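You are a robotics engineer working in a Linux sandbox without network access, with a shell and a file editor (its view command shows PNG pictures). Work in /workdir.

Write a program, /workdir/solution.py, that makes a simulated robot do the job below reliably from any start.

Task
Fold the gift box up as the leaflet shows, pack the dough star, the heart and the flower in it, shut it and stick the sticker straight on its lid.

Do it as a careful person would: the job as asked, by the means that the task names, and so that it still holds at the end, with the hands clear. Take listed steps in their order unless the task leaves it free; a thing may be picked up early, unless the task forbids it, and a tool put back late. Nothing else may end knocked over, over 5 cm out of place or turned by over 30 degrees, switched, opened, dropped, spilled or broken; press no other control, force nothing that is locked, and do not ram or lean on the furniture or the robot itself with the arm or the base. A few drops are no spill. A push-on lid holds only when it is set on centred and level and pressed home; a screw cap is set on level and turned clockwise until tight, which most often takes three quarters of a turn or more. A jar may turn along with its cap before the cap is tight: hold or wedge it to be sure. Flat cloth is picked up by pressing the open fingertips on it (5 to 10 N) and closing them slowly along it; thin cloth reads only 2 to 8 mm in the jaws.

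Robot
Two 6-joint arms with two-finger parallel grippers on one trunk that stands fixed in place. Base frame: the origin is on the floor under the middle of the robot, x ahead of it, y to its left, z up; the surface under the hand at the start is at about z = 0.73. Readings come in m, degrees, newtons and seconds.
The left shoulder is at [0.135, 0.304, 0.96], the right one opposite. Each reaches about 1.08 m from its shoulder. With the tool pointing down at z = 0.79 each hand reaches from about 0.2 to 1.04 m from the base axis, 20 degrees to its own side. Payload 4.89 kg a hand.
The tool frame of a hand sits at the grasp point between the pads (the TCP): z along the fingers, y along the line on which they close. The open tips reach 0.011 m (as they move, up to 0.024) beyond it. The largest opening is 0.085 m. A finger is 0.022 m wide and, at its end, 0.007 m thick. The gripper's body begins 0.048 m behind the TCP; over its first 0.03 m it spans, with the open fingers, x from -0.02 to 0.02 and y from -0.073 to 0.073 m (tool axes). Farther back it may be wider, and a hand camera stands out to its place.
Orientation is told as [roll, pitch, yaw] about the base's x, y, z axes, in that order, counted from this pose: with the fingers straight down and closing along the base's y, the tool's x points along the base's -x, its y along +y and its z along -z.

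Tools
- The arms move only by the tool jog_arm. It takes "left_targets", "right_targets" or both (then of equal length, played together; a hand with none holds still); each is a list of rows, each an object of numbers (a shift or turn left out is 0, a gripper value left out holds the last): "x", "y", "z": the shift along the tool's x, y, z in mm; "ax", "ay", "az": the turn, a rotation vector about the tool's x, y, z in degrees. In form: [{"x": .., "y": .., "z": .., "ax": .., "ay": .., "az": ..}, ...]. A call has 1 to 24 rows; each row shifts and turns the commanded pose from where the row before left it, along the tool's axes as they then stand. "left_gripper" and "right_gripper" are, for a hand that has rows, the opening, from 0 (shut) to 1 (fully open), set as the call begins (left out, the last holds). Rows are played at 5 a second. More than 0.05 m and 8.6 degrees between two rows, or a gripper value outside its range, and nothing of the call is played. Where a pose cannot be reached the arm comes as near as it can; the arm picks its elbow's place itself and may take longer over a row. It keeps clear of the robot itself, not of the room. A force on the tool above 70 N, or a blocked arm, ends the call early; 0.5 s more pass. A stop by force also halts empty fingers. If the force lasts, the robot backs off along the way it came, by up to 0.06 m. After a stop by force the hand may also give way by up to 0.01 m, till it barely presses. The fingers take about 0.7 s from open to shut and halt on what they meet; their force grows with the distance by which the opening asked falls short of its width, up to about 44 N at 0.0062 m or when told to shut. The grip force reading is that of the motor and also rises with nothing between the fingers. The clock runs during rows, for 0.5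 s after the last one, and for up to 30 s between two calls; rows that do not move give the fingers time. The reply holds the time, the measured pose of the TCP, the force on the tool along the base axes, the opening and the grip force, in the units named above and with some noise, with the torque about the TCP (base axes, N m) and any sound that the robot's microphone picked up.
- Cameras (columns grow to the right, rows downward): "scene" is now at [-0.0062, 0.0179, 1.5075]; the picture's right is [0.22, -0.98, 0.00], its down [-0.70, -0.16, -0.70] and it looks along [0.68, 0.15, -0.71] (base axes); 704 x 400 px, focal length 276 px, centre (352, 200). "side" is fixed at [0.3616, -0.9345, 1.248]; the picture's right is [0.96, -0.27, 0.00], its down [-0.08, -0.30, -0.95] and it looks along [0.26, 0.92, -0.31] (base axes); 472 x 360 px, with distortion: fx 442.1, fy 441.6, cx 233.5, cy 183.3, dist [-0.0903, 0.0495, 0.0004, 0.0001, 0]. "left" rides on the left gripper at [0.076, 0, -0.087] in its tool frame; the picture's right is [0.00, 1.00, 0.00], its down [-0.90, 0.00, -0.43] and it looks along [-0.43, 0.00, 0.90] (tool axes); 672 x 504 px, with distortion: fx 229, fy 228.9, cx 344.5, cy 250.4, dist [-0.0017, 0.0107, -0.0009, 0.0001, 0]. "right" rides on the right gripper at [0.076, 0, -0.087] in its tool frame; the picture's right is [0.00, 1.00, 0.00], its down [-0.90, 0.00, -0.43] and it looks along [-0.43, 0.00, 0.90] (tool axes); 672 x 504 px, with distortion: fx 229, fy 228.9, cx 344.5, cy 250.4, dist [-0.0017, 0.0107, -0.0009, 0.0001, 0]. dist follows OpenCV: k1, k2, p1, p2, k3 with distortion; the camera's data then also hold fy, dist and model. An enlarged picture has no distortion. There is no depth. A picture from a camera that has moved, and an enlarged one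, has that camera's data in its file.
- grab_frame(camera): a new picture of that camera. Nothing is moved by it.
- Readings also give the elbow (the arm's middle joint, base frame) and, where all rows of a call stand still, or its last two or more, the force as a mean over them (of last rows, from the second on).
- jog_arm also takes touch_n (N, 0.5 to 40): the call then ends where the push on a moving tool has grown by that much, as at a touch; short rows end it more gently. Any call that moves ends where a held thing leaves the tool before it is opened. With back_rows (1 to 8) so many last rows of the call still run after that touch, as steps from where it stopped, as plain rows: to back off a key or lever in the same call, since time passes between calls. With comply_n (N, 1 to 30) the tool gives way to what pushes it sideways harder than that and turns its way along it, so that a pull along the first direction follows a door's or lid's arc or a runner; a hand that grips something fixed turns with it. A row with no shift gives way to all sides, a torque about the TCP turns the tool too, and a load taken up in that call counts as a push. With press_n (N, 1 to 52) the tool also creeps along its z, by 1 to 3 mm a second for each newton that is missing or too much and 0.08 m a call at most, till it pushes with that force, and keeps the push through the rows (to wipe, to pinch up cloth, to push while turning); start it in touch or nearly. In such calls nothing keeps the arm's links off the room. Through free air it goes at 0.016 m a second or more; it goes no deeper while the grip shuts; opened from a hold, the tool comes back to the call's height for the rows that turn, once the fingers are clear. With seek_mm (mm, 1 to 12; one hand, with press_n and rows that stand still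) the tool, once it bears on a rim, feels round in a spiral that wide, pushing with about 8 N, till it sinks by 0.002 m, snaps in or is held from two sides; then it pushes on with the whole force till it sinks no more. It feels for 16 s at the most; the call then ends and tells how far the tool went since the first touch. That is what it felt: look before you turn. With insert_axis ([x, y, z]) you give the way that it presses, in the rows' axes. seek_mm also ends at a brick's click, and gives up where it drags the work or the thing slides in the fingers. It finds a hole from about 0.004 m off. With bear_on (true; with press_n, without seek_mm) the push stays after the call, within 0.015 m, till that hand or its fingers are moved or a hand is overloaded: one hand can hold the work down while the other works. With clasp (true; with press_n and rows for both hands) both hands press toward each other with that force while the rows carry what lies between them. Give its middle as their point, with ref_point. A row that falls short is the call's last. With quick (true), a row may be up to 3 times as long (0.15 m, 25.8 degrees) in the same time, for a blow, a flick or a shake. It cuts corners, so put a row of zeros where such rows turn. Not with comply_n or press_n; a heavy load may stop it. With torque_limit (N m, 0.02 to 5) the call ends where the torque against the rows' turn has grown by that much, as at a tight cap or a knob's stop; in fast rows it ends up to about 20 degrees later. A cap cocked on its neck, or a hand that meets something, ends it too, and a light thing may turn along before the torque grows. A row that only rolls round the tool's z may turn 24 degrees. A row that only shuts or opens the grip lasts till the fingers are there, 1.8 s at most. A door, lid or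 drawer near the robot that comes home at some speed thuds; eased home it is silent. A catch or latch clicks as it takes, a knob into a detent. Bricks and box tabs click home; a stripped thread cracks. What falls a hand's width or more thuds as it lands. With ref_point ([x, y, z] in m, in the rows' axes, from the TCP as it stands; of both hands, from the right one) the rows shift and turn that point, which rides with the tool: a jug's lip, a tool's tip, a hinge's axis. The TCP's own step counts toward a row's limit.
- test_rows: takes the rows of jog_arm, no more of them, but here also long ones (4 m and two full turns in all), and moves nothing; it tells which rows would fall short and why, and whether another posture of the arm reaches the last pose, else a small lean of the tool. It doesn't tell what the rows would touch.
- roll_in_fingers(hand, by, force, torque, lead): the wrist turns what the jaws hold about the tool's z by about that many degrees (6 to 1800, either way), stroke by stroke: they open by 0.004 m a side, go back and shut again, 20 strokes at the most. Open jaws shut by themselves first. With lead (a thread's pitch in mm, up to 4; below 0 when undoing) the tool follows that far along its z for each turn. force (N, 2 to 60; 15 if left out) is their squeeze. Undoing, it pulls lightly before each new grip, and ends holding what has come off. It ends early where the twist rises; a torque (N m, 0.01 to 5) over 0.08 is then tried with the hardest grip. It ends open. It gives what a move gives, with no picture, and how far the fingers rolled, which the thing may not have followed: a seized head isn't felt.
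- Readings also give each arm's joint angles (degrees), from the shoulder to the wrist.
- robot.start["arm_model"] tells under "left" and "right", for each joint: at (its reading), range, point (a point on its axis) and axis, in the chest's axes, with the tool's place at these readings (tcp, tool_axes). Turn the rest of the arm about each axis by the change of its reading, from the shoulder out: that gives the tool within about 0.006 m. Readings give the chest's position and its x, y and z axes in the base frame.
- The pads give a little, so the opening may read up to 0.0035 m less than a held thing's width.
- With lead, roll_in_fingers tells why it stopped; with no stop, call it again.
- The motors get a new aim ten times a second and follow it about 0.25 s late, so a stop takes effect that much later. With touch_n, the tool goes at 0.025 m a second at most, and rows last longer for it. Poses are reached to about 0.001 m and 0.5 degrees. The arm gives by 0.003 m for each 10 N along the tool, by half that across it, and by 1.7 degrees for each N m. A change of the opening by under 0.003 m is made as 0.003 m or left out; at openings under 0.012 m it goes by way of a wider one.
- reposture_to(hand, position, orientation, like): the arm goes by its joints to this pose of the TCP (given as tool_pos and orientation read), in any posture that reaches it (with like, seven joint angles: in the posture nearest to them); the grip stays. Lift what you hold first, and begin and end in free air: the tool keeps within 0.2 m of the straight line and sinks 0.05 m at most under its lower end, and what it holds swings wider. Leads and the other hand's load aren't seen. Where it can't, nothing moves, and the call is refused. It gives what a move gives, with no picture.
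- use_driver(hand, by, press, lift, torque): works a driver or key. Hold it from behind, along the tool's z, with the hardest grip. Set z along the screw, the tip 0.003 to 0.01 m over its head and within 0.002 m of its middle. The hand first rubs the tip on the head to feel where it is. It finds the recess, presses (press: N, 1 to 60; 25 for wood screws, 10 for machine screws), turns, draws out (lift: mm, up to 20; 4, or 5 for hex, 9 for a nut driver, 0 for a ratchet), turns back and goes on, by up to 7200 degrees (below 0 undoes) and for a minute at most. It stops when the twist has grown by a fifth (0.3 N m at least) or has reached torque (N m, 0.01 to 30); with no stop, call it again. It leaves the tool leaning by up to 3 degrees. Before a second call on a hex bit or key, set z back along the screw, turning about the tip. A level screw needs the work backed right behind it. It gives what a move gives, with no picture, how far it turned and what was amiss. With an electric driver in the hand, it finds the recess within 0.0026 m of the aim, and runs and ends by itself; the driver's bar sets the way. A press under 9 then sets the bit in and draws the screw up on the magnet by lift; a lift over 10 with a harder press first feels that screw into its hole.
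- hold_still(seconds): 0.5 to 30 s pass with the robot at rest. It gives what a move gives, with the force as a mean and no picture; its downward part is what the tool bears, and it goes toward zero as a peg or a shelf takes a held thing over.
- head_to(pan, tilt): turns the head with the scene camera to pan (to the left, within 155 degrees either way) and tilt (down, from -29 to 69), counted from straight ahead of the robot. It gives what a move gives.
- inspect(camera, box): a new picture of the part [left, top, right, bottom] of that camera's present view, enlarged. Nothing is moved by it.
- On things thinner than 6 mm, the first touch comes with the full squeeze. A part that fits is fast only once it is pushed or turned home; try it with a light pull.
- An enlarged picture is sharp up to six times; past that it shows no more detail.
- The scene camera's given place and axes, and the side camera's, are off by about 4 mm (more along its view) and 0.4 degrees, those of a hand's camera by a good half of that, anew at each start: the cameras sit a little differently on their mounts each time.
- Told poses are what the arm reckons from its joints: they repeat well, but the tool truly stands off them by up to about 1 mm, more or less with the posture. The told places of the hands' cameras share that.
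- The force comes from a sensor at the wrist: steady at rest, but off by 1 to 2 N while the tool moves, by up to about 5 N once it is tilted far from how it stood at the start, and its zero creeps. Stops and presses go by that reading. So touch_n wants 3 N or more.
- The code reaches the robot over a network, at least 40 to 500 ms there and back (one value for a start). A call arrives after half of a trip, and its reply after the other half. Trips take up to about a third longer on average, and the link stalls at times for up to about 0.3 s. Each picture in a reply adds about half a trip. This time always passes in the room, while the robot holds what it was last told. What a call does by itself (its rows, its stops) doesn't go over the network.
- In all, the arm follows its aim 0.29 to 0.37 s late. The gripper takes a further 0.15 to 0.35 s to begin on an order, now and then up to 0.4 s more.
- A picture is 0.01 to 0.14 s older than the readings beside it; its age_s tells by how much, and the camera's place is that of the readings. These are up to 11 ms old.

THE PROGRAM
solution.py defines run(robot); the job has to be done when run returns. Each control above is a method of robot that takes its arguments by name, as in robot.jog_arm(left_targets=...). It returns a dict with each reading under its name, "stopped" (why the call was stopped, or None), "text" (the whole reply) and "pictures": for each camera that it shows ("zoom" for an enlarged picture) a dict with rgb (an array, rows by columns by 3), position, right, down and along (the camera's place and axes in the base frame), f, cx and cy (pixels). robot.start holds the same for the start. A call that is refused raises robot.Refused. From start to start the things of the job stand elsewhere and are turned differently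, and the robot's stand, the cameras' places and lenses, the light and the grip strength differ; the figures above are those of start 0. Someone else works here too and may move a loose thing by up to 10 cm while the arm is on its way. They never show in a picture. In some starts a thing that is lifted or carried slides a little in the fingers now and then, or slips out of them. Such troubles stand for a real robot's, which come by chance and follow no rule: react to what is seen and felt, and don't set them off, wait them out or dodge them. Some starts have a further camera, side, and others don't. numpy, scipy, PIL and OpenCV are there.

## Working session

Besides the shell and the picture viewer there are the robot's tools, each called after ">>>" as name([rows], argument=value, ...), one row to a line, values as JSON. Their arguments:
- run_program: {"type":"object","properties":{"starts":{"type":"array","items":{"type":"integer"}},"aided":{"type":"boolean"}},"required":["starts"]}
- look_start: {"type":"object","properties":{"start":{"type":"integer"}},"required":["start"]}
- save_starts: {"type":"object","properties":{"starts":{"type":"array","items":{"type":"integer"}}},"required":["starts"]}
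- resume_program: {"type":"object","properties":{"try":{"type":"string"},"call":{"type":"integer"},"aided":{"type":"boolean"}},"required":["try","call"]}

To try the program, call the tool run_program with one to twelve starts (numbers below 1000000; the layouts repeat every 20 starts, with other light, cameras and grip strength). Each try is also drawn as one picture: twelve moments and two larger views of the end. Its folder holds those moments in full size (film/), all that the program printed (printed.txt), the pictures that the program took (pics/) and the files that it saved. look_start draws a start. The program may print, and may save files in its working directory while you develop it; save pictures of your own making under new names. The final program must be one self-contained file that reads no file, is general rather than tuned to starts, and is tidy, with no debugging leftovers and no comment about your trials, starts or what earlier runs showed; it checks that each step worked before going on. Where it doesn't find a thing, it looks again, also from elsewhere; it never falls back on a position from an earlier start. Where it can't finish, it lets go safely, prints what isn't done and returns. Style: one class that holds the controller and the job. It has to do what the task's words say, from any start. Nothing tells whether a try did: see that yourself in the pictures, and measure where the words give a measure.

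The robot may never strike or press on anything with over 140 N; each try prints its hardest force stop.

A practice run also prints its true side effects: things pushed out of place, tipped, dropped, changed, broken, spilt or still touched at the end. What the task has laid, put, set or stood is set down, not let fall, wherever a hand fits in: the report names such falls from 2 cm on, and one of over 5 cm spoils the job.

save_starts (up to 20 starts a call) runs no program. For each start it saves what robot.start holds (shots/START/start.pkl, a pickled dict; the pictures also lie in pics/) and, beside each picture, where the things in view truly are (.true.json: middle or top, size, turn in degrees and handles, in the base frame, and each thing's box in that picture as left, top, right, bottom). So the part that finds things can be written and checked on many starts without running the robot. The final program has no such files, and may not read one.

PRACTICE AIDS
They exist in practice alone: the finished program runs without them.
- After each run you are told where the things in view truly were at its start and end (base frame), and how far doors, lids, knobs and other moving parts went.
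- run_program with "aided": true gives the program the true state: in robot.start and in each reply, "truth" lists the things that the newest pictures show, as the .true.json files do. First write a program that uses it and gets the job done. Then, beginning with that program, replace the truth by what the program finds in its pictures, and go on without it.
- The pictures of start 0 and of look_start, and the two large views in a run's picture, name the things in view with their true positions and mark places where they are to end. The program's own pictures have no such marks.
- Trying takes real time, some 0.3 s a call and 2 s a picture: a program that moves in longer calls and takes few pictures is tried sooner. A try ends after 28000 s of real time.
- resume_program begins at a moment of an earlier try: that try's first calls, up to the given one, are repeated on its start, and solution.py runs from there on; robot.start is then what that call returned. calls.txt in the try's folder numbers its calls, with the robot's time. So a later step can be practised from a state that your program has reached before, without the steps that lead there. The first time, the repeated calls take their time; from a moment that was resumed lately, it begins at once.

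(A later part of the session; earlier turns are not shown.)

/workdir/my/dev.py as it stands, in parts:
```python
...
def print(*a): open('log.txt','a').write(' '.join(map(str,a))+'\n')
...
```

```bash
cd /workdir; cat my/dev.py; cat my/mk
```

```text
# ======================= DEV HARNESS
import pickle, base64, time, traceback
np.set_printoptions(precision=1,suppress=True,linewidth=200)
def print(*a): open('log.txt','a').write(' '.join(map(str,a))+'\n')
NM={'front wall':'front','back wall':'back','lid':'lid','tuck flap':'tuck'}
for h in HANDS: NM.update({f'{h} front ear':f'{h} front ear',f'{h} back ear':f'{h} back ear',f'{h} outer wall':f'{h} wall',f'{h} wall top':f'{h} rim',f'{h} inner wall':f'{h} lining',f'{h} lid wing':f'{h} wing'})
AB={v:(v if ' ' not in v else v[0].upper()+(v.split()[1][0]+'e' if 'ear' in v else v.split()[1][:3])) for v in NM.values()}
def f1(v): return '('+','.join(f'{x:.1f}' for x in v)+')'
class Dev(GiftBoxJob):
    def __init__(s,robot):
        s.T={}; s.fresh=set(); s.calls=0; s.np=0; s.tag=''; s.verbose=False; s.fmax=0; s.last={}
        super().__init__(robot)
    def call(s,control,**k):
        r=super().call(control,**k); s.calls+=1
        t=r.get('truth')
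        if t:
            t=t.get('things',t) if isinstance(t,dict) else t
            s.fresh={e['name'] for e in t}; s.T.update({e['name']:e for e in t})
        if control=='jog_arm':
            who=sys._getframe(1)
            while who.f_code.co_name in('move','go','grip','call','lift_off','arrive'): who=who.f_back
            x=[l for l in r['text'].split('\n') if ('short' in l or 'heard' in l or 'stopped' in l) and 'force on the tool changed' not in l]
            F=max(np.linalg.norm(r[h+'_ft_force']) for h in HANDS)
            if x or s.verbose or F>42:
                print(f'   #{s.calls} {who.f_code.co_name}:{who.f_lineno}',s.hands([h for h in HANDS if h+'_targets' in k]),*[l[:150] for l in x],s.angles() if s.verbose else '')
        if control=='test_rows' and (s.verbose or 'short' in r['text']): print('  test',r['text'][:300].replace('\n',' '))
        if control in('inspect','grab_frame'):
            s.np+=1; pic=list(r['pictures'].values())[0]
            pickle.dump((pic,dict(s.T),s.state()|dict(reading={a:b for a,b in s.reading.items() if a not in('pictures','truth')}),k['camera']),open(f'p{s.np:03d}_{s.tag}.pkl','wb'))
        return r
    def hands(s,hs):
        return ' '.join(f"{h[0].upper()}{f1(into(s.frame,s.pose(h)[0]))} F{f1(np.array(s.reading[h+'_ft_force'])@s.frame[1])} o{s.opening(h):.1f}" for h in hs)
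    def true(s):
        b={v:s.T['gift box '+k]['now'] for k,v in NM.items() if 'gift box '+k in s.T}
        return b
    def angles(s):
        t=s.true(); o=' '.join(f'{AB[k]}={v:.0f}' for k,v in t.items() if abs(v-s.last.get(k,0))>2.5)
        s.last.update({k:v for k,v in t.items() if abs(v-s.last.get(k,0))>2.5}); return o
    def err(s):
        e=s.T.get('gift box')
        return 'err'+f1([*into(s.frame,1000*np.array(e['centre']))[:2],wrapped(e['yaw']-s.box['yaw'])]) if e else ''
    def fit_box(s,*a,**k):
        b,s.q=super().fit_box(*a,**k); return b,s.q
    def look_at_box(s,creases=(),*a,**k):
        old=s.frame; v=super().look_at_box(creases,*a,**k); t=s.true()
        print(f"  look q{s.q:.2f} mv{f1([*into(old,s.frame[0])[:2],wrapped(s.box['yaw']-heading(old[1]))])}",s.err(),' '.join(f"{AB.get(n,n)} {s.box[n]:.0f}/{t.get(n,np.nan):.0f}" for n in creases or ()),'|',s.angles())
        return v
    def tp(s,n):
        e=s.T.get('dough star' if n=='star' else n)
        return f"{n}{f1(into(s.frame,1000*np.array(e['centre'])))}y{wrapped(e['yaw']-s.box['yaw']):.0f}t{e.get('tilt',0):.0f}" if e else ''
    def match_shape(s,v,n,*a):
        q,p=super().match_shape(v,n,*a)
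        if q>0.4: print(f"  {v['camera']} {n} q{q:.2f} {f1(into(s.frame,p[0]))}y{heading(s.frame[1].T@p[1]):.0f} true",s.tp(n))
        return q,p
    def match_sticker(s,v,near,*a):
        q,p=super().match_sticker(v,near,*a); e=s.T.get('sticker',{})
        print(f"  {v['camera']} sticker q{q:.2f} {f1(into(s.frame,p[0]))}y{heading(s.frame[1].T@p[1]):.1f} rel{f1(into(near,p[0])[:2])} true",s.tp('sticker'),e.get('foot_top_z'))
        return q,p
    def is_shut(s):
        r=super().is_shut(); print(f"  shut? {r} lid {s.box['lid']:.1f} q{s.q:.2f} true",s.true().get('lid')); return r
    def choose_grip(s,*a):
        r=super().choose_grip(*a); print('  grip',r); return r
    def squeeze(s,h):
        f=super().squeeze(h); print(f'  force {f:.1f} o{s.opening(h):.1f}'); return f
    def state(s): return {k:v for k,v in s.__dict__.items() if k not in('robot','reading','T','fresh','verbose','frames') and not callable(v)}|dict(frames={c:{**v,'rgb':np.zeros(v['rgb'].shape[:2]+(0,))} for c,v in s.frames.items()})
import sys,zlib
def run(robot):
    j=Dev(robot); first=0
    if STATE:
        j.__dict__.update(pickle.loads(zlib.decompress(base64.b64decode(STATE)))); first=j.index
    for i,(name,step) in enumerate(j.steps()):
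        if i<first: continue
        j.index=i; j.tag=''.join(w[:4] for w in name.split() if w not in('the','fold','to'))[:12]; pickle.dump(j.state(),open(f'state{i}.pkl','wb'))
        if i>=LAST: break
        j.verbose=i in VERBOSE
        print(f"[{i}] {name} #{j.calls} t={j.reading['t']:.0f}",j.err())
        try: step()
        except (RuntimeError,robot.Refused) as e:
            print('FAILED',e); break
        except Exception:
            print(traceback.format_exc()); break
    print(f"end #{j.calls} t={j.reading['t']:.0f}",j.err())
#!/usr/bin/env python3
# mk [last=N] [from=RUN:STEP] [v=1,2]  -> dev solution.py ; mk final -> real one
import sys,os,glob,pickle,zlib,base64
os.chdir('/workdir'); a=dict(x.split('=') if '=' in x else (x,1) for x in sys.argv[1:])
src=''.join(open(f'my/{n}.py').read() for n in ('p1','p2','p3','p3b','p4','p5','p6','p7','p8') if os.path.exists(f'my/{n}.py'))
open('my/sol.py','w').write(src)
if 'final' not in a:
    st=''
    if 'from' in a:
        r,k=a['from'].split(':'); r,_,s=r.partition('_'); d=glob.glob(f'runs/{int(r):03d}_*{"start"+s if s else ""}')[0]; b=open(f'{d}/state{k}.pkl','rb').read()
        st=base64.b64encode(zlib.compress(b)).decode(); print('resume',os.path.basename(d),'call',pickle.loads(b)['calls'])
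    src+=open('my/dev.py').read()+(open('my/x.py').read() if 'x' in a else '')+f"\nSTATE='{st}'\nLAST={a.get('last',99)}\nVERBOSE=[{a.get('v','')}]\n"
compile(src,'s','exec'); open('solution.py','w').write(src)
import re,ast,builtins
S=open('my/sol.py').read(); G={}; exec(S,G)
bad={n for n in re.findall(r'self\.(\w+)',S) if not hasattr(G['GiftBoxJob'],n) and not re.search(rf'self\.{n}\b[^=\n(]* = ',S)}
t=ast.parse(S); bound={n.id for n in ast.walk(t) if isinstance(n,ast.Name) and isinstance(n.ctx,ast.Store)}|{n.arg for n in ast.walk(t) if isinstance(n,ast.arg)}|{n.name for n in ast.walk(t) if isinstance(n,(ast.FunctionDef,ast.ExceptHandler))}
bad|={n.id for n in ast.walk(t) if isinstance(n,ast.Name)}-bound-set(G)-set(dir(builtins))
un=[n for n in list(G)+list(vars(G['GiftBoxJob'])) if not n.startswith('__') and len(re.findall(rf'\b{n}\b',S))<2]
if bad or un: print('UNDEFINED',bad,'UNUSED',un)
```

```bash
cd /workdir; for s in 51 52 53 49; do echo == $s; python3 - <<E
L=[l.split() for l in open('runs/073_start$s/calls.txt')]
o='';n=0;t0=0
for l in L:
    if l[3]=='jog_arm': n+=1
    else:
        if n: o+=f' {n}j'
        n=0
        o+={'inspect':'i','grab_frame':'g','test_rows':'t'}.get(l[3],l[3])
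        if l[3]=='inspect': o+=f'@{float(l[1]):.0f}'
print(o)
E
done; sed -n 786,1035p solution.py
```

```text
== 51
 1jgi@5 5jgi@22 5jgi@40 5jgi@58 5jgi@74 5jgi@91g 1jgi@97 2jgi@105 1ji@109 6ji@127 5jhold_still 3ji@155 7ji@177 11jhold_still 4ji@231 9ji@264 2ji@271 9ji@303 2ji@312 2ji@321 5ji@334 7ji@356 7ji@378 18ji@419 2ji@425 4ji@441 15ji@474 9ji@502 7ji@531i@532 7ji@560i@561 1jgi@566 1ji@568t 1jg 1jg 5jhold_stillhold_stillhold_still 4jhold_stillhold_stillhold_still 1ji@603hold_stillhold_stillhold_still 5ji@619 1jg 4jg 2jgi@640 1ji@642t 1jg 1jg 4jhold_stillhold_stillhold_still 1ji@665hold_stillhold_stillhold_still 5ji@681 1jg 2jgi@692 1ji@694t 1jg 1jg 4jhold_stillhold_stillhold_still 1ji@716hold_stillhold_stillhold_still 5ji@732 1jg 1ji@739 15jhold_still 1ji@792 1jg 2jgi@807 1jt 1jg 5ji@828 1jg 9ji@858i@859 1jg 9ji@889 18ji@926
== 52
 1jgi@4 5jgi@20 5jgi@36 5jgi@52 5jgi@69 8jgi@89 8jgi@109 8jgi@131 5jgi@147 5jgi@164 5jgi@181g 1jgi@187 2jgi@195 1ji@199 6ji@216 5jhold_still 3ji@246 7ji@267 11jhold_still 5ji@324 9ji@356 2ji@363 9ji@395 2ji@404 2ji@412 17ji@445 2ji@451 4ji@467 16ji@501 9ji@529 7ji@558i@559 7ji@588i@588 1jgi@594 1ji@596t 1jg 1jg 4jhold_stillhold_stillhold_still 1ji@618hold_stillhold_stillhold_still 5ji@634 1jg 4jg 2jgi@655 1ji@657t 1jg 1jg 4jhold_stillhold_stillhold_still 1ji@679hold_stillhold_stillhold_still 5ji@694 1jg 2jgi@706 1ji@708t 1jg 1jg 5jhold_stillhold_stillhold_still 3jhold_stillhold_stillhold_still 3jhold_stillhold_stillhold_still 1ji@749hold_stillhold_stillhold_still 5ji@765 1jg 1ji@772 14jhold_still 1ji@823 1jg 2jgi@836 1jt 1jg 5ji@856 1jg 9ji@886 19ji@926
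== 53
 1jgi@5 5jgi@22 5jgi@36g 1jgi@42 2jgi@49 1ji@53 6ji@69 5jhold_still 3ji@97 7ji@117 11jhold_still 5ji@170 9ji@202 2ji@207 9ji@237 2ji@246 2ji@253 17ji@283 2ji@289 4ji@304 16ji@334 9ji@361 7ji@388i@388 7ji@416i@416 1jgi@421 1ji@423t 1jg 1jg 4jhold_stillhold_stillhold_still 1ji@442hold_stillhold_stillhold_still 5ji@456 1jg 4jg 2jgi@475i@475 1ji@477t 1jg 1jg 4jhold_stillhold_stillhold_still 1ji@495hold_stillhold_stillhold_still 5ji@509 1jg 2jgi@519 1ji@520t 1jg 1jg 4jhold_stillhold_stillhold_still 1ji@539hold_stillhold_stillhold_still 5ji@553 1jg 1ji@559 11jhold_still 1ji@603 1jg 2jgi@616 1jt 1jg 5ji@634 1jg 9ji@661 18ji@694
== 49
 1jgi@5 5jgi@21g 1jgi@26 2jgi@34 1ji@38 6ji@55 5jhold_still 3ji@83 7ji@105 11jhold_still 4ji@160 9ji@192 2ji@198 9ji@230 2ji@238 2ji@247 16ji@278 2ji@284 4ji@300 17ji@334 9ji@362 7ji@391i@392 7ji@420i@420 1jgi@426 1ji@428t 1jg 1jg 4jhold_stillhold_stillhold_still 1ji@448hold_stillhold_stillhold_still 5ji@463 1jg 4jg 2jgi@482 1ji@484t 1jg 1jg 4jhold_stillhold_stillhold_still 1ji@505hold_stillhold_stillhold_still 5ji@520 1jg 2jgi@530 1ji@532t 1jg 1jg 4jhold_stillhold_stillhold_still 1ji@552hold_stillhold_stillhold_still 5ji@567 1jg 1ji@574 13jhold_still 1ji@622 1jg 2jgi@636 1jt 1jg 5ji@656 1jg 9ji@685 18ji@721
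    def folded(self, creases):
        """Look at creases, given with the least angle that each has to have."""
        self.box.update({name: angle + 8 for name, angle in creases.items()})
        self.look_at_box(creases)
        return all(self.box[name] + self.box['rock'] * (name == 'back') >= angle for name, angle in creases.items())

    def start_back_crease(self, attempt):
        """Hold the back wall down and lift the base by its overhang, so that the lid end comes off the table."""
        def under_edge(angle, **options):
            return self.wedge(HALF_DEPTH, 168, angle, **options)

        self.keep_at_edge()
        presser = crosswise('left', 22, 15)
        self.move({'left': [self.at(-60, 78, 150, presser)] + [self.at(-15, 78, z, presser) for z in (60, 30, 10)],
                   'right': [self.at(120, -110, 150, tool(15, -15)), raised(under_edge(0, push=-21), 100),
                             under_edge(0, push=-21)]}, dict.fromkeys(HANDS, 0))
        self.bear_down('left', 30)
        self.go('right', *map(under_edge, (0, 5, 10, 17, 25)), step=15)
        self.go('right', *(under_edge(angle, depth=16) for angle in (35, 45, 55, 64, 50, 40, 30, 20)),
                under_edge(20, depth=16, push=-25))
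        self.lift_off('left')
        self.move({'left': [self.at(-40, 50, 130, crosswise('left', 30)), self.at(-240, -20, 190, crosswise('left', 30))],
                   'right': [self.at(40, -135, 130, tool(15, -15)), self.at(230, -80, 170, tool(10, -10))]})

    def wedge(self, crease, length, angle, depth=30, push=0, lean=20):
        """The right fingers, leaning toward the robot, with their side under the overhanging edge of a panel."""
        (cos, sin), rotation = cos_sin(angle), tool(12, -lean)
        edge = vector(28, crease - length * cos + push, length * sin)
        return self.at(*(edge + depth * rotation[:, 2] + 11 * rotation[:, 0]), rotation)

    def fold_front(self, attempt):
        """Hold the base down, lift the front wall from below and lay it over well past upright."""
        def under_edge(angle, **options):
            return self.wedge(-HALF_DEPTH, 55, angle, **options)

        def on_wall(angle):
            cos, sin = cos_sin(angle)
            return self.at(24, -HALF_DEPTH - 45 * cos - 1.5 * sin - 11, 4.5 + 45 * sin - 1.5 * cos, tool(20))

        self.keep_at_edge()
        presser = crosswise('left', 30)
        self.move({'left': [self.at(-60, 15, 130, presser)] + [self.at(-22, 15, z, presser) for z in (60, 25, 10)],
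                   'right': [self.at(120, -120, 150, tool(15, -15)), raised(under_edge(0, push=-21), 130)]},
                  dict.fromkeys(HANDS, 0))
        self.bear_down('left', 30)
        self.go('right', under_edge(0, push=-21))
        self.go('right', *(under_edge(angle, push=1) for angle in (0, 10, 20, 30)), under_edge(45, depth=22), step=8)
        self.go('right', under_edge(60, depth=16, lean=15), under_edge(78, depth=13, lean=5),
                *map(on_wall, np.linspace(90, 144, 8)), wait=2)
        self.call('hold_still', seconds=5 + 5 * attempt)
        self.go('right', *map(on_wall, np.linspace(130, 70, 5)), self.at(40, -100, 120, tool(15)))
        self.lift_off('left')
        self.move({'left': [self.at(-60, 15, 130, presser), self.at(-240, -20, 190, presser)],
                   'right': [self.beside('right')]})

    def behind_lid(self, angle, reach, radius=183, lean=45):
        """The left fingers behind the lid's end, with the back wall at that angle."""
        cos, sin = cos_sin(angle)
        gap = 1.5 + 11 * sin + (33 * cos if cos > 0 else -7 * cos_sin(lean)[1] * cos)
        return self.at(-reach, HALF_DEPTH + radius * cos + gap * sin, 1.5 + radius * sin - gap * cos, tool(-lean))

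    def swing_back_wall(self):
        """Hold the right wall down, pass a finger under the lid and swing it up past upright."""
        start = max(16, self.box['back'] - 15)
        self.move({'right': [self.at(124, -17, z, crosswise('right', 30)) for z in (130, 45, 12)],
                   'left': [self.at(-210, 0, 170, tool(-45)), raised(self.behind_lid(start, 180), 100)]},
                  {'left': 0, 'right': 28})
        self.bear_down('right', 28)
        self.box['rock'] = 0.0
        self.go('left', raised(self.behind_lid(start, 150), 25), self.behind_lid(start, 110), self.behind_lid(start, 59),
                *(self.behind_lid(angle, np.interp(angle, (50, 90), (57, 36)), np.interp(angle, (50, 80), (183, 189)))
                  for angle in range(20, 121, 10) if angle > start))

    def leave_back_wall(self):
        self.go('left', *(self.behind_lid(angle, 15, 190, 10) for angle in (100, 85, 70)), self.behind_lid(70, 15, 260, 10))
        self.lift_off('right')
        self.move({'right': [self.at(180, -15, 120, crosswise('right', 30)), self.at(260, -40, 190, crosswise('right', 30))],
                   'left': [self.at(-230, 120, 270, tool(-10)), self.beside('left')]})

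    def raise_back(self, attempt):
        self.swing_back_wall()
        self.leave_back_wall()

    def fold_back(self, attempt):
        """Press the back wall down toward the base, and hold it there until it will stay upright."""
        def on_wall(angle):
            cos, sin = cos_sin(angle)
            return self.at(-5, HALF_DEPTH + 40 * cos + 1.5 * sin + 11, 1.5 + 40 * sin - 1.5 * cos, tool())

        slide = [self.behind_lid(*place) for place in ((122, 30, 140, 35), (125, 25, 100, 22), (128, 15, 65, 10))]
        goal = on_wall(151 + 2 * attempt)
        self.swing_back_wall()
        self.go('left', *slide, on_wall(132), on_wall(140), step=25, wait=2)
        for _ in range(7):
            if self.lifting_force('left') > 32:
                raise RuntimeError('the back wall does not give')
            self.go('left', raised(goal, -0.3 * max(0, self.lifting_force('left'))), wait=2)
            if self.pose('left')[0][2] < goal[0][2] + 0.7:
                break
        self.call('hold_still', seconds=20)
        self.go('left', on_wall(140), on_wall(130),
                *(self.behind_lid(angle, 15, radius, 10) for angle, radius in ((125, 65), (120, 100), (110, 150))))
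        self.leave_back_wall()

    def hold_box(self, hand, offset=30):
        """Pinch the front wall from above with this hand, and with this hand only."""
        if self.holder == hand:
            return
        self.release_box()
        pinch = self.at(SIDE[hand] * offset, -HALF_DEPTH - 1, 17, crosswise(hand, 25))
        self.go(hand, self.at(SIDE[hand] * 150, -90, 170, crosswise(hand, 25)), backed(pinch, 110), pinch, opening=47)
        self.holder = hand
        self.go(hand, pinch, opening=0, wait=5)
        if not 1.5 < self.opening(hand) < 5:
            raise RuntimeError('the front wall is not between the fingers')
        self.box['front'] = 90.0

    def release_box(self):
        hand, self.holder = self.holder, None
        if hand:
            self.grip(hand, 34)
            self.go(hand, backed(self.aim[hand], 100), self.at(SIDE[hand] * 150, -90, 170, crosswise(hand, 25)),
                    self.at(SIDE[hand] * 260, -60, 190, crosswise(hand, 15)))
            self.look_at_box()

    def fold_ears(self, hand, attempt):
        """Sweep the two ears of one side inward with a fingertip, far enough for them to stay square."""
        side = SIDE[hand]
        self.hold_box(OTHER[hand])
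        for end, name in ((-1, 'front'), (1, 'back')):
            def on_ear(angle):
                (cos, sin), share = cos_sin(angle), np.clip((angle - 30) / 100, 0, 1)
                gap = 1.5 + 11 * abs(cos) + 9 * abs(sin)
                return self.at(side * (85 + 33 * cos + gap * sin), end * (57 - 33 * sin + gap * cos), 15,
                               tool(side * (45 - 15 * share), -end * 18 * share))

            first = min(self.box[f'{hand} {name} ear'] - 22, 40)
            if self.box[f'{hand} {name} ear'] < LEAST_EAR:
                self.go(hand, raised(backed(on_ear(first), 70), 70), raised(backed(on_ear(first), 15), 60), on_ear(first),
                        *(on_ear(angle) for angle in (-10, 10, 30, 50, 70, 90, 110, 130, 145, 160, 170) if angle > first),
                        opening=0, wait=10)
                self.go(hand, *map(on_ear, (150, 130, 110, 90, 70)), backed(on_ear(70), 130))
        self.go(hand, self.beside(hand))

    def start_side_crease(self, hand, attempt):
        """Tip the box over onto this side's flap, which then no longer lies flat on the table."""
        holder = OTHER[hand]
        self.hold_box(holder)
        pinch = self.aim[holder]
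        hinge = self.at(SIDE[hand] * 88, 0, 0, np.eye(3))
        grasp = relative(hinge, pinch)
        angles = np.linspace(0, SIDE[hand] * (54 + 4 * attempt), 7)
        tipped = [compose(compose(hinge, (vector(0, 0, 4), turned('y', angle))), grasp) for angle in angles]
        self.go(holder, *tipped, tipped[-1], *tipped[::-1], pinch, wait=1)

    def straighten_back(self, attempt):
        """Folding its ears leaves the back wall leaning, in the side walls' way; a nudge behind the lid sets it upright."""
        def behind_lid(angle):
            cos, sin = cos_sin(angle)
            return self.at(-30, HALF_DEPTH + BLANK_TAIL * cos + 12.5, BLANK_TAIL * sin - 20, tool(-15))

        self.hold_box('right')
        start = min(self.box['back'], 84) - 7
        self.go('left', self.at(-190, 60, 260, tool(-15)), raised(behind_lid(start), 55), behind_lid(start),
                behind_lid(90), behind_lid(102 + 8 * attempt), opening=0, wait=2)
        self.go('left', behind_lid(start), raised(behind_lid(start), 55), self.at(-190, 60, 260, tool(-15)),
                self.beside('left'))

    def fold_side(self, hand, attempt):
        """Raise the side wall, roll its lining over the ears and press its two tabs into their slots."""
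        def finger(reach, z, lean=0):
            return self.at(SIDE[hand] * reach, 0, z, tool(SIDE[hand] * lean))

        def under_flap(angle, gap=0):
            (cos, sin), lean = cos_sin(angle), np.interp(angle, (20, 90), (32, 0))
            (lean_cos, lean_sin), depth = cos_sin(lean), np.interp(angle, (20, 40), (19, 24))
            return finger(88 + 115.5 * cos - depth * lean_sin + 14 * lean_cos + gap,
                          max(7, 1.5 + 115.5 * sin - depth * lean_cos - 14 * lean_sin), lean)

        def inner_finger(reach, z):
            return finger(reach + 31, z - 2.5)

        def on_lining(angle):
            (cos, sin), radius = cos_sin(angle), 37 + angle / 15
            return inner_finger(88 - radius * sin + 1.5 * cos, 56.5 + radius * cos + 1.5 * sin)

        self.hold_box(OTHER[hand])
        start = min(self.box[f'{hand} wall'], 70)
        self.arrive(hand, backed(under_flap(start, 14), 120), opening=0)
        self.go(hand, under_flap(start, 14), under_flap(start, -2),
                *(under_flap(angle) for angle in range(30, 81, 10) if angle > start), finger(145, 86))
        self.go(hand, inner_finger(120, 86), opening=48, wait=3)
        self.go(hand, inner_finger(108, 90), inner_finger(95, 93), *map(on_lining, range(15, 91, 15)))
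        self.go(hand, inner_finger(43, 20), step=8)
        for opening, reach in ((35, 77), (24, 81), (0, 84.5)):
            self.go(hand, finger(reach, 17))
            self.grip(hand, opening)
        for z in (20, 23):
            if self.opening(hand) > 12:
                self.go(hand, finger(84.5, z), wait=2)
        clicks = 0
        for z in (6, 0, -4, -8, -12, -16):
            clicks += self.go(hand, finger(84.5, z), wait=2).count('click')
            if clicks >= 2 or self.lifting_force(hand) > 55:
                break
        self.go(hand, finger(84.5, 14))
        self.grip(hand, 34)
        self.go(hand, finger(84.5, 100), self.beside(hand))
        self.box.update({f'{hand} wall': 90.0, f'{hand} rim': 80.0, f'{hand} lining': 100.0})

    def fold_tuck(self, attempt):
        """Pinch the upright lid through its right wing and fold the tuck flap, but not so far that it loses its spring."""
        def on_flap(angle):
            cos, sin = cos_sin(angle)
            return self.touching(vector(15, LID_HINGE[0] - 36 * sin, LID_HINGE[1] + LID_LENGTH + 36 * cos), (0, cos, sin),
                                 tool(-25, 15 - 0.15 * angle))

        self.hold_box('left')
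        pinch = self.at(53, LID_HINGE[0], LID_HINGE[1] + 72, crosswise('right', 55))
        self.go('right', backed(pinch, 150), backed(pinch, 90), pinch, opening=43)
        self.go('right', pinch, opening=0, wait=5)
        if not 1.5 < self.opening('right') < 5:
            raise RuntimeError('the lid is not between the fingers')
        self.holder = None
        self.grip('left', 34)
        self.go('left', backed(self.aim['left'], 90))
        self.go('left', self.at(-60, -50, 250, tool(-25, 15)), raised(on_flap(-20), 50),
                *map(on_flap, (-20, 0, 15, 30, 50, 70, 90, 110, 130 + 5 * attempt)), opening=0, wait=2)
        self.go('left', *map(on_flap, (110, 90, 70, 50)), raised(on_flap(50), 50), self.at(-200, -20, 250, tool(-20)),
                self.beside('left'))
        self.grip('right', 30)
        self.go('right', backed(pinch, 150), self.at(260, -40, 200, crosswise('right', 30)))

    def fold_wing(self, hand, attempt):
        """Sweep one of the lid's wings forward, far enough for it to stay square."""
        side = SIDE[hand]

        def on_wing(angle):
            cos, sin = cos_sin(angle)
            outward, back = np.interp(angle, (100, 170), (35, 22)), np.interp(angle, (0, 60, 110, 170), (15, 5, -15, -42))
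            point = vector(side * (77.5 + 34 * cos), LID_HINGE[0] - 34 * sin, LID_HINGE[1] + 36)
            return self.touching(point, (side * sin, cos, 0), tool(side * outward, back))

        self.hold_box(OTHER[hand], 0)
        self.go(hand, self.at(side * 190, -20, 200, tool(side * 35, 15)), backed(on_wing(-25), 110),
                *map(on_wing, (-25, 0, 15, 30, 50, 70, 90, 110, 130, 150, 160, 172)), opening=0, wait=10)
        self.go(hand, *map(on_wing, (150, 130, 110, 90, 70)), backed(on_wing(70), 100), self.beside(hand))
        self.box[f'{hand} wing'] = 86.0
        self.release_box()
```

```bash
cd /workdir; ls runs/073_start51/pics | grep -v json | head -60 | tr '\n' ' '; awk '$2>295 && $2<425' runs/073_start51/calls.txt | tr '\n' ';'; sed -n 1,88p solution.py
```

```text
000_left.png 000_right.png 000_scene.png 000_side.png 002_scene.png 003_zoom.png 011_scene.png 012_zoom.png 020_scene.png 021_zoom.png 029_scene.png 030_zoom.png 038_scene.png 039_zoom.png 047_scene.png 048_zoom.png 049_right.png 052_left.png 053_zoom.png 057_left.png 058_zoom.png 061_zoom.png 070_zoom.png 083_zoom.png 093_zoom.png 114_zoom.png 126_zoom.png 130_zoom.png 142_zoom.png 145_zoom.png 149_zoom.png 156_zoom.png 165_zoom.png 174_zoom.png 195_zoom.png 198_zoom.png 204_zoom.png 221_zoom.png 232_zoom.png 241_zoom.png 242_zoom.png 251_zoom.png 252_zoom.png 254_scene.png 255_zoom.png 257_zoom.png 260_left.png 262_left.png 280_zoom.png 289_zoom.png 291_left.png 297_left.png 300_scene.png 301_zoom.png 303_zoom.png 306_left.png 308_left.png 317_zoom.png 327_zoom.png 329_left.png 109 296.6 s jog_arm;110 298.4 s jog_arm;111 300.9 s jog_arm;112 302.7 s jog_arm;113 303.0 s inspect;114 309.7 s jog_arm;115 311.7 s jog_arm;116 312.0 s inspect;117 316.8 s jog_arm;118 320.3 s jog_arm;119 320.7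 s inspect;120 323.4 s jog_arm;121 325.1 s jog_arm;122 327.4 s jog_arm;123 329.6 s jog_arm;124 333.5 s jog_arm;125 333.8 s inspect;126 339.3 s jog_arm;127 342.0 s jog_arm;128 345.1 s jog_arm;129 346.9 s jog_arm;130 349.4 s jog_arm;131 351.6 s jog_arm;132 355.5 s jog_arm;133 355.8 s inspect;134 361.2 s jog_arm;135 364.1 s jog_arm;136 367.2 s jog_arm;137 369.0 s jog_arm;138 371.3 s jog_arm;139 373.4 s jog_arm;140 377.4 s jog_arm;141 377.7 s inspect;142 383.2 s jog_arm;143 386.3 s jog_arm;144 389.4 s jog_arm;145 392.6 s jog_arm;146 394.3 s jog_arm;147 396.8 s jog_arm;148 398.7 s jog_arm;149 399.8 s jog_arm;150 402.2 s jog_arm;151 403.3 s jog_arm;152 406.0 s jog_arm;153 407.1 s jog_arm;154 409.5 s jog_arm;155 411.0 s jog_arm;156 412.5 s jog_arm;157 413.7 s jog_arm;158 416.0 s jog_arm;159 418.3 s jog_arm;160 418.6 s inspect;161 421.8 s jog_arm;162 424.6 s jog_arm;163 424.9 s inspect;"""Fold a gift box from its flat blank, pack three dough shapes, shut it and stick the sticker on.

Lengths are in millimetres and angles in degrees. A pose is a pair (point, rotation matrix).
The box frame sits under the middle of the box's base: x to the right, y toward the lid, z up.
"""
import re
from collections import namedtuple
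from contextlib import suppress
from functools import partial
from itertools import product

import cv2
import numpy as np
from scipy.spatial.transform import Rotation

HANDS = ('left', 'right')
SIDE = {'left': -1, 'right': 1}
OTHER = {'left': 'right', 'right': 'left'}

FULL_OPENING = 85.0
TIP = 24.0                      # the shut fingertips reach this far beyond the TCP
FINGERTIP = np.array([(x, y * width, z) for x in (-11, 11) for y in (-1, 1) for width, z in ((7, 0), (12.5, -6))])
HAND_HULL = np.array([(x, side * width, z) for side in (-1, 1) for x, width, z in (
    (-12, 40, 0), (12, 40, 0), (-20, 73, -75), (20, 73, -75),
    (95, 25, -100), (-55, 25, -120), (-65, 65, -300), (65, 65, -300))])
ORIGIN = np.zeros(3), np.eye(3)
STRAIGHT_DOWN = np.diag([-1.0, 1, -1])
ARM_BASE = {'left': (60, 420), 'right': (60, -420)}
ARM_REACH = 890                 # from the arm's base axis, with the tool pointing down

TABLE_HEIGHT = 730.0            # roughly; it is felt before the work begins
TABLE_AHEAD = 700.0             # the middle of the area that is searched
FEEDER_HEIGHT = 75.0
CARD = 3.0
HALF_DEPTH = 56.5               # from the base's middle to the front and the back crease
LID_HINGE = (57.5, 56.5)        # y and z, once the back wall stands
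LID_LENGTH = 109.5
BLANK_TAIL = 214.5              # from the back crease to the end of the tuck
EDGE_GAP = 76                   # base's middle behind the table's edge: the front wall overhangs
LEAST_EAR = 80
BLANK_MIDDLE = (0, 55, 0)
PRESS_SPOTS = np.array([(side * x, y, 0) for side in (-1, 1) for xs, ys in (
    ((20, 50), (-84, -30, 0, 30, 84, 140, 195, 240)), ((115, 170), (-25, 0, 25))) for x, y in product(xs, ys)])
FINGER_ROOM = [[(-215, -20), (215, -20), (215, 20), (-215, 20)]]
HAND_ROOM = [[(0, -110), (230, -110), (230, 115), (0, 115)], [(0, -25), (300, -25), (300, 25), (0, 25)]]

# Each panel: parent, anticlockwise outline that starts and ends on its crease, indices of its cut edges.
PANELS = {
    'base': (None, [(-88, -56.5), (88, -56.5), (88, 56.5), (-88, 56.5)], ()),
    'front': ('base', [(-85, -56.5), (-85, -111.5), (85, -111.5), (85, -56.5)], (1,)),
    'back': ('base', [(85, 56.5), (85, 111.5), (-85, 111.5), (-85, 56.5)], ()),
    'lid': ('back', [(77.5, 111.5), (77.5, 221), (-77.5, 221), (-77.5, 111.5)], ()),
    'tuck': ('lid', [(72.5, 221), (72.5, 248), (69.5, 259), (61.5, 268), (50.5, 271), (-50.5, 271), (-61.5, 268),
                     (-69.5, 259), (-72.5, 248), (-72.5, 221)], range(9)),
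    'right front ear': ('front', [(85, -110), (112, -107), (137.5, -93.5), (137.5, -63), (134, -59.5), (85, -59.5)],
                        range(5)),
    'right back ear': ('back', [(85, 59.5), (134, 59.5), (137.5, 63), (137.5, 93.5), (112, 107), (85, 110)], range(5)),
    'right wall': ('base', [(88, -57.5), (143, -57.5), (143, 57.5), (88, 57.5)], (0, 2)),
    'right rim': ('right wall', [(143, -55), (150, -55), (150, 55), (143, 55)], (0, 2)),
    'right lining': ('right rim', [(150, -54), (204, -51), (204, 51), (150, 54)], range(3)),
    'right wing': ('lid', [(77.5, 114), (95, 122), (106, 133), (116.5, 148), (123.5, 162), (123.5, 200), (77.5, 216)],
                   range(6)),
}
PANELS.update({name.replace('right', 'left'): (parent.replace('right', 'left'), [(-x, y) for x, y in outline[::-1]], cuts)
               for name, (parent, outline, cuts) in PANELS.items() if name.startswith('right')})
BLANK = [outline for _, outline, _ in PANELS.values()]
SLOTS = list(product((-82, 82), (-40, -30, -20, 20, 30, 40)))
CUTS = np.vstack([SLOTS] + [np.linspace(*outline[i:i + 2], 12) for _, outline, cuts in PANELS.values() for i in cuts])

FEEDER = [(-60, -59), (60, -59), (60, 59), (-60, 59)]
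STICKER = [(-42, -23), (42, -23), (42, 23), (-42, 23)]
STICKER_SPOT = (18, 2, 57)      # on the shut lid, as the leaflet shows it

DOUGH_HEIGHT = 18.0
CARRY_HEIGHT = 44.0
ROUND = np.radians(np.arange(0, 360, 6))
RAYS = np.column_stack([np.cos(ROUND), np.sin(ROUND)])
HALF_HEART = [(0, -25), (12, -15.5), (20.5, -6), (24.3, 4), (22.5, 11), (17.5, 15.5), (11, 16.5), (5, 14), (0, 9.3)]
# Each shape: its outline, its redness and blueness, the turn after which it looks the same, and how it is gripped (along
# x, round a point on y, at an opening that holds it gently); then the spot in the box where it is set down.
Shape = namedtuple('Shape', 'outline tint period grip_y opening spot')
SHAPES = {
    'star': Shape(-RAYS[::6, ::-1] * np.tile([[28.4], [15.8]], (5, 1)), (0.47, -1.5), 72, -5.5, 49.5, (-14, 19)),
    'heart': Shape(np.array(HALF_HEART + [(-x, y) for x, y in HALF_HEART[-2:0:-1]]), (1.25, 0.3), 360, 0, 48, (-6, -23)),
    'flower': Shape(RAYS * (20.3 + 5.7 * np.abs(np.sin(3 * ROUND[:, None])) ** 0.8), (-1.28, 0.46), 60, 0, 45.6, (19, 21)),
}
```

```bash
cd /workdir; sed -n 89,306p solution.py; sed -n 1358,1404p solution.py
```

```text
def vector(*values):
    return np.array(values, float)


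def cos_sin(degrees):
    return np.cos(np.radians(degrees)), np.sin(np.radians(degrees))


def turned(axis, degrees):
    """Rotation matrix about 'x', 'y', 'z' or a vector."""
    axis = np.eye(3)['xyz'.index(axis)] if isinstance(axis, str) else axis / np.linalg.norm(axis)
    return Rotation.from_rotvec(axis * np.radians(degrees)).as_matrix()


def wrapped(degrees):
    return (degrees + 180) % 360 - 180


def heading(rotation):
    return np.degrees(np.arctan2(rotation[1, 0], rotation[0, 0]))


def outof(frame, points):
    """Points given in a frame, expressed in that frame's parent."""
    return np.asarray(points, float) @ frame[1].T + frame[0]


def into(frame, points):
    return (np.asarray(points, float) - frame[0]) @ frame[1]


def compose(frame, pose):
    return outof(frame, pose[0]), frame[1] @ pose[1]


def relative(frame, pose):
    return into(frame, pose[0]), frame[1].T @ pose[1]


def flat(outline, z=0.0):
    return np.column_stack([outline, np.full(len(outline), z)])


def unit(direction):
    return direction / np.linalg.norm(direction)


def tool(right=0.0, back=0.0, closing=(-1, 0, 0)):
    """Tool orientation in the box frame, with the hand leaning by so many degrees toward +x and toward +y."""
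    along = -unit(vector(np.tan(np.radians(right)), np.tan(np.radians(back)), 1))
    across = unit(vector(*closing) - along * (along @ closing))
    return np.column_stack([np.cross(across, along), across, along])


def crosswise(hand, outward, back=0.0):
    """Tool orientation with the fingers closing along y and the hand's camera on the outer side."""
    return tool(SIDE[hand] * outward, back, (0, -SIDE[hand], 0))


def raised(pose, height):
    return pose[0] + (0, 0, height), pose[1]


def backed(pose, distance):
    return pose[0] - pose[1][:, 2] * distance, pose[1]


def twist(start, end):
    return Rotation.from_matrix(start[1].T @ end[1]).as_rotvec()


def between(start, end, share):
    return start[0] + share * (end[0] - start[0]), start[1] @ Rotation.from_rotvec(share * twist(start, end)).as_matrix()


def row_between(start, end):
    shift = into(backed(start, TIP), backed(end, TIP)[0])
    return dict(zip(('x', 'y', 'z', 'ax', 'ay', 'az'), map(float, [*shift, *np.degrees(twist(start, end))])))


def square(size):
    return np.ones((size, size), 'u1')


def layers(outline, height):
    """An upright body as a stack of its outlines."""
    return [flat(outline, z) for z in np.arange(0, height + 1, 6)]


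class GiftBoxJob:
    """The controller of the two arms, and the job that it does with them."""

    def __init__(self, robot):
        self.robot = robot
        self.reading = robot.start
        self.aim = {hand: self.pose(hand) for hand in HANDS}
        self.holder = None
        self.frames = {}
        self.table_colour = {}
        self.scene_correction = ORIGIN
        self.box = dict.fromkeys([*PANELS, 'pitch', 'roll', 'rock'], 0.0)      # the angle of each crease, and the pose
        self.box.update(x=TABLE_AHEAD, y=0.0, z=TABLE_HEIGHT, yaw=-90.0)
        self.edge = None
        self.low_things = self.tall_things = None
        self.packed = {}

    # ------------------------------------------------------------------ moving the hands

    def call(self, control, **arguments):
        reply = getattr(self.robot, control)(**arguments)
        if 'left_tool_pos' in reply:
            self.reading = reply
        return reply

    def pose(self, hand):
        """The measured pose of the place that the fingertips have when they are shut."""
        rotation = Rotation.from_euler('xyz', self.reading[hand + '_orientation'], degrees=True).as_matrix() * (-1, 1, -1)
        return backed((1000 * np.array(self.reading[hand + '_tool_pos']), rotation), -TIP)

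    def lifting_force(self, hand):
        return self.reading[hand + '_ft_force'][2]

    def opening(self, hand):
        return 1000 * self.reading[hand + '_opening']

    @property
    def frame(self):
        return self.frame_of(self.box)

    def at(self, x, y, z, rotation):
        return compose(self.frame, (vector(x, y, z), rotation))

    def touching(self, point, normal, rotation, gap=CARD / 2):
        """The pose in which the shut fingertips bear on a face of the box through that point."""
        normal = vector(*normal)
        return self.at(*(point + normal * (gap - (FINGERTIP @ rotation.T @ normal).min())), rotation)

    def tracks(self, paths, step):
        """The paths cut into rows, so that both hands pass their poses together."""
        tracks = {hand: [self.aim[hand]] for hand in paths}
        for leg in range(max(map(len, paths.values()))):
            ends = {hand: (tracks[hand][-1], path[min(leg, len(path) - 1)]) for hand, path in paths.items()}
            count = max(max(np.linalg.norm(end[0] - start[0]) / step, np.degrees(np.linalg.norm(twist(start, end))) / 8)
                        for start, end in ends.values())
            count = max(1, int(np.ceil(count - 1e-3)))
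            for hand, (start, end) in ends.items():
                tracks[hand] += [between(start, end, (k + 1) / count) for k in range(count)]
        return tracks

    def move(self, paths, openings=None, step=45, wait=0, **options):
        """Lead one hand or both through their poses. Returns the text of the replies."""
        paths = {hand: [*path, *path[-1:] * wait] for hand, path in paths.items()}
        grips = {hand + '_gripper': opening / FULL_OPENING for hand, opening in (openings or {}).items()}
        text = ''
        while all(paths.values()):
            tracks = self.tracks(paths, step)
            rows = {hand + '_targets': list(map(row_between, track[:24], track[1:])) for hand, track in tracks.items()}
            reply = self.call('jog_arm', **rows, **grips, **options)
            text += reply['text']
            played = 24
            for hand, track in tracks.items():
                self.aim[hand] = self.pose(hand) if reply['stopped'] or 'short by' in reply['text'] else track[:25][-1]
            if reply['stopped']:
                if 'left the tool' in reply['stopped']:
                    played = int(re.search(r'\d+|$', reply['stopped']).group() or 1) - 1
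                elif 'touch_n' in options:
                    break
                else:
                    raise RuntimeError(f"a hand was stopped ({reply['stopped']})")
            paths = {hand: track[played + 1:] for hand, track in tracks.items()}
        return text

    def go(self, hand, *poses, opening=None, **options):
        return self.move({hand: poses}, None if opening is None else {hand: opening}, **options)

    def grip(self, hand, opening):
        self.go(hand, self.aim[hand], opening=opening, wait=4)

    def bear_down(self, hand, force):
        """Press straight down, and keep pressing while the other hand works."""
        down = [float(v) for v in -self.aim[hand][1][2]]
        self.call('jog_arm', **{hand + '_targets': [{'x': 0.0}] * 8}, press_n=force, bear_on=True, insert_axis=down)
        self.aim[hand] = self.pose(hand)

    def arrive(self, hand, *poses, **options):
        """Go to a pose in free air, and count the next moves from where the hand really comes to rest."""
        self.go(hand, *poses, wait=2, **options)
        self.aim[hand] = self.pose(hand)

    def lift_off(self, hand):
        self.arrive(hand, raised(self.pose(hand), 30))

    def reachable(self, hand, *poses):
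        rows = list(map(row_between, [self.aim[hand], *poses], poses))
        text = self.call('test_rows', **{hand + '_targets': rows})['text']
        return 'short by' not in text and "robot's body" not in text

    def beside(self, hand):
        """Where a hand waits next to the box, out of the head camera's view of it."""
        return self.at(SIDE[hand] * 260, -40, 190, tool(SIDE[hand] * 10))

    def stand_aside(self):
        """Take both hands out of the head camera's view of the table."""
        aside = {hand: (vector(480, -SIDE[hand] * 580, self.box['z'] + 300), STRAIGHT_DOWN) for hand in HANDS}
        self.move({hand: [raised(self.aim[hand], max(0, self.box['z'] + 170 - self.aim[hand][0][2])), aside[hand]]
                   for hand in HANDS}, dict.fromkeys(HANDS, 0), wait=1)
        self.aim = {hand: self.pose(hand) for hand in HANDS}

    def let_go(self):
        """Open both hands where they are, draw them back along the fingers and take them aside."""
        self.holder = None
        self.aim = {hand: self.pose(hand) for hand in HANDS}
        self.move({hand: [self.aim[hand]] for hand in HANDS},
                  {hand: min(self.opening(hand) + 15, FULL_OPENING) for hand in HANDS}, wait=4)
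        self.move({hand: [backed(self.aim[hand], 90)] for hand in HANDS}, step=15)
        self.stand_aside()

    # ------------------------------------------------------------------ pictures
                return
        raise RuntimeError(f'{attempts} attempts did not do it')

    def steps(self):
        """What there is to do, in the leaflet's order."""
        def fold(action, creases, *hand):
            return partial(self.until, partial(self.folded, creases), partial(action, *hand))

        steps = [("bring the blank to the table's edge", self.place_blank),
                 ('calibrate the head camera', self.calibrate),
                 ('start the back crease', fold(self.start_back_crease, {'back': 12})),
                 ('fold the front wall', fold(self.fold_front, {'front': 66})),
                 ('raise the back wall', fold(self.raise_back, {'back': 45})),
                 ('fold the back wall', fold(self.fold_back, {'back': 85, 'left back ear': -40, 'right back ear': -40}))]
        for hand in HANDS[::-1]:
            ears = {f'{hand} {end} ear': LEAST_EAR for end in ('front', 'back')}
            steps.append((f'fold the {hand} ears', fold(self.fold_ears, ears, hand)))
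        for hand in HANDS:
            steps.append((f'start the {hand} crease', fold(self.start_side_crease, {f'{hand} wall': 12}, hand)))
            if hand == 'left':
                steps.append(('set the back wall upright', fold(self.straighten_back, {'back': 83})))
            steps.append((f'fold the {hand} side', fold(self.fold_side, {f'{hand} wall': 84}, hand)))
        steps.append(('fold the tuck', fold(self.fold_tuck, {'tuck': 50})))
        for hand in HANDS[::-1]:
            steps.append((f'fold the {hand} wing', fold(self.fold_wing, {f'{hand} wing': 75}, hand)))
        for name in SHAPES:
            pack = partial(self.until, partial(self.is_packed, name), partial(self.pack, name), 6)
            steps.append((f'pack the {name}', pack))
        return steps + [('shut the box', partial(self.until, self.is_shut, self.shut)),
                        ('stick the sticker on', partial(self.until, self.is_stuck, self.stick))]

    def run(self):
        steps = self.steps()
        try:
            while steps:
                steps[0][1]()
                steps.pop(0)
            self.stand_aside()
            print('The box is folded, packed, shut and labelled.')
        except Exception as trouble:
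            print(f"Stopped: {trouble}. Not done: {', '.join(what for what, _ in steps) or 'nothing'}.")
            with suppress(RuntimeError, self.robot.Refused):
                self.let_go()


def run(robot):
    GiftBoxJob(robot).run()
```

```bash
cd /workdir; python3 - <<E
import cv2,numpy as np
ims=[cv2.imread(f'runs/073_start51/pics/{n}_zoom.png') for n in ('142','145','149','156','165','174')]
ims=[cv2.resize(i,(600,int(600*i.shape[0]/i.shape[1]))) for i in ims]
h=max(i.shape[0] for i in ims)
ims=[cv2.copyMakeBorder(i,0,h-i.shape[0],0,0,0) for i in ims]
cv2.imwrite('my/a.png',np.vstack([np.hstack(ims[:2]),np.hstack(ims[2:4]),np.hstack(ims[4:])]))
E
```

```text
(no output)
```

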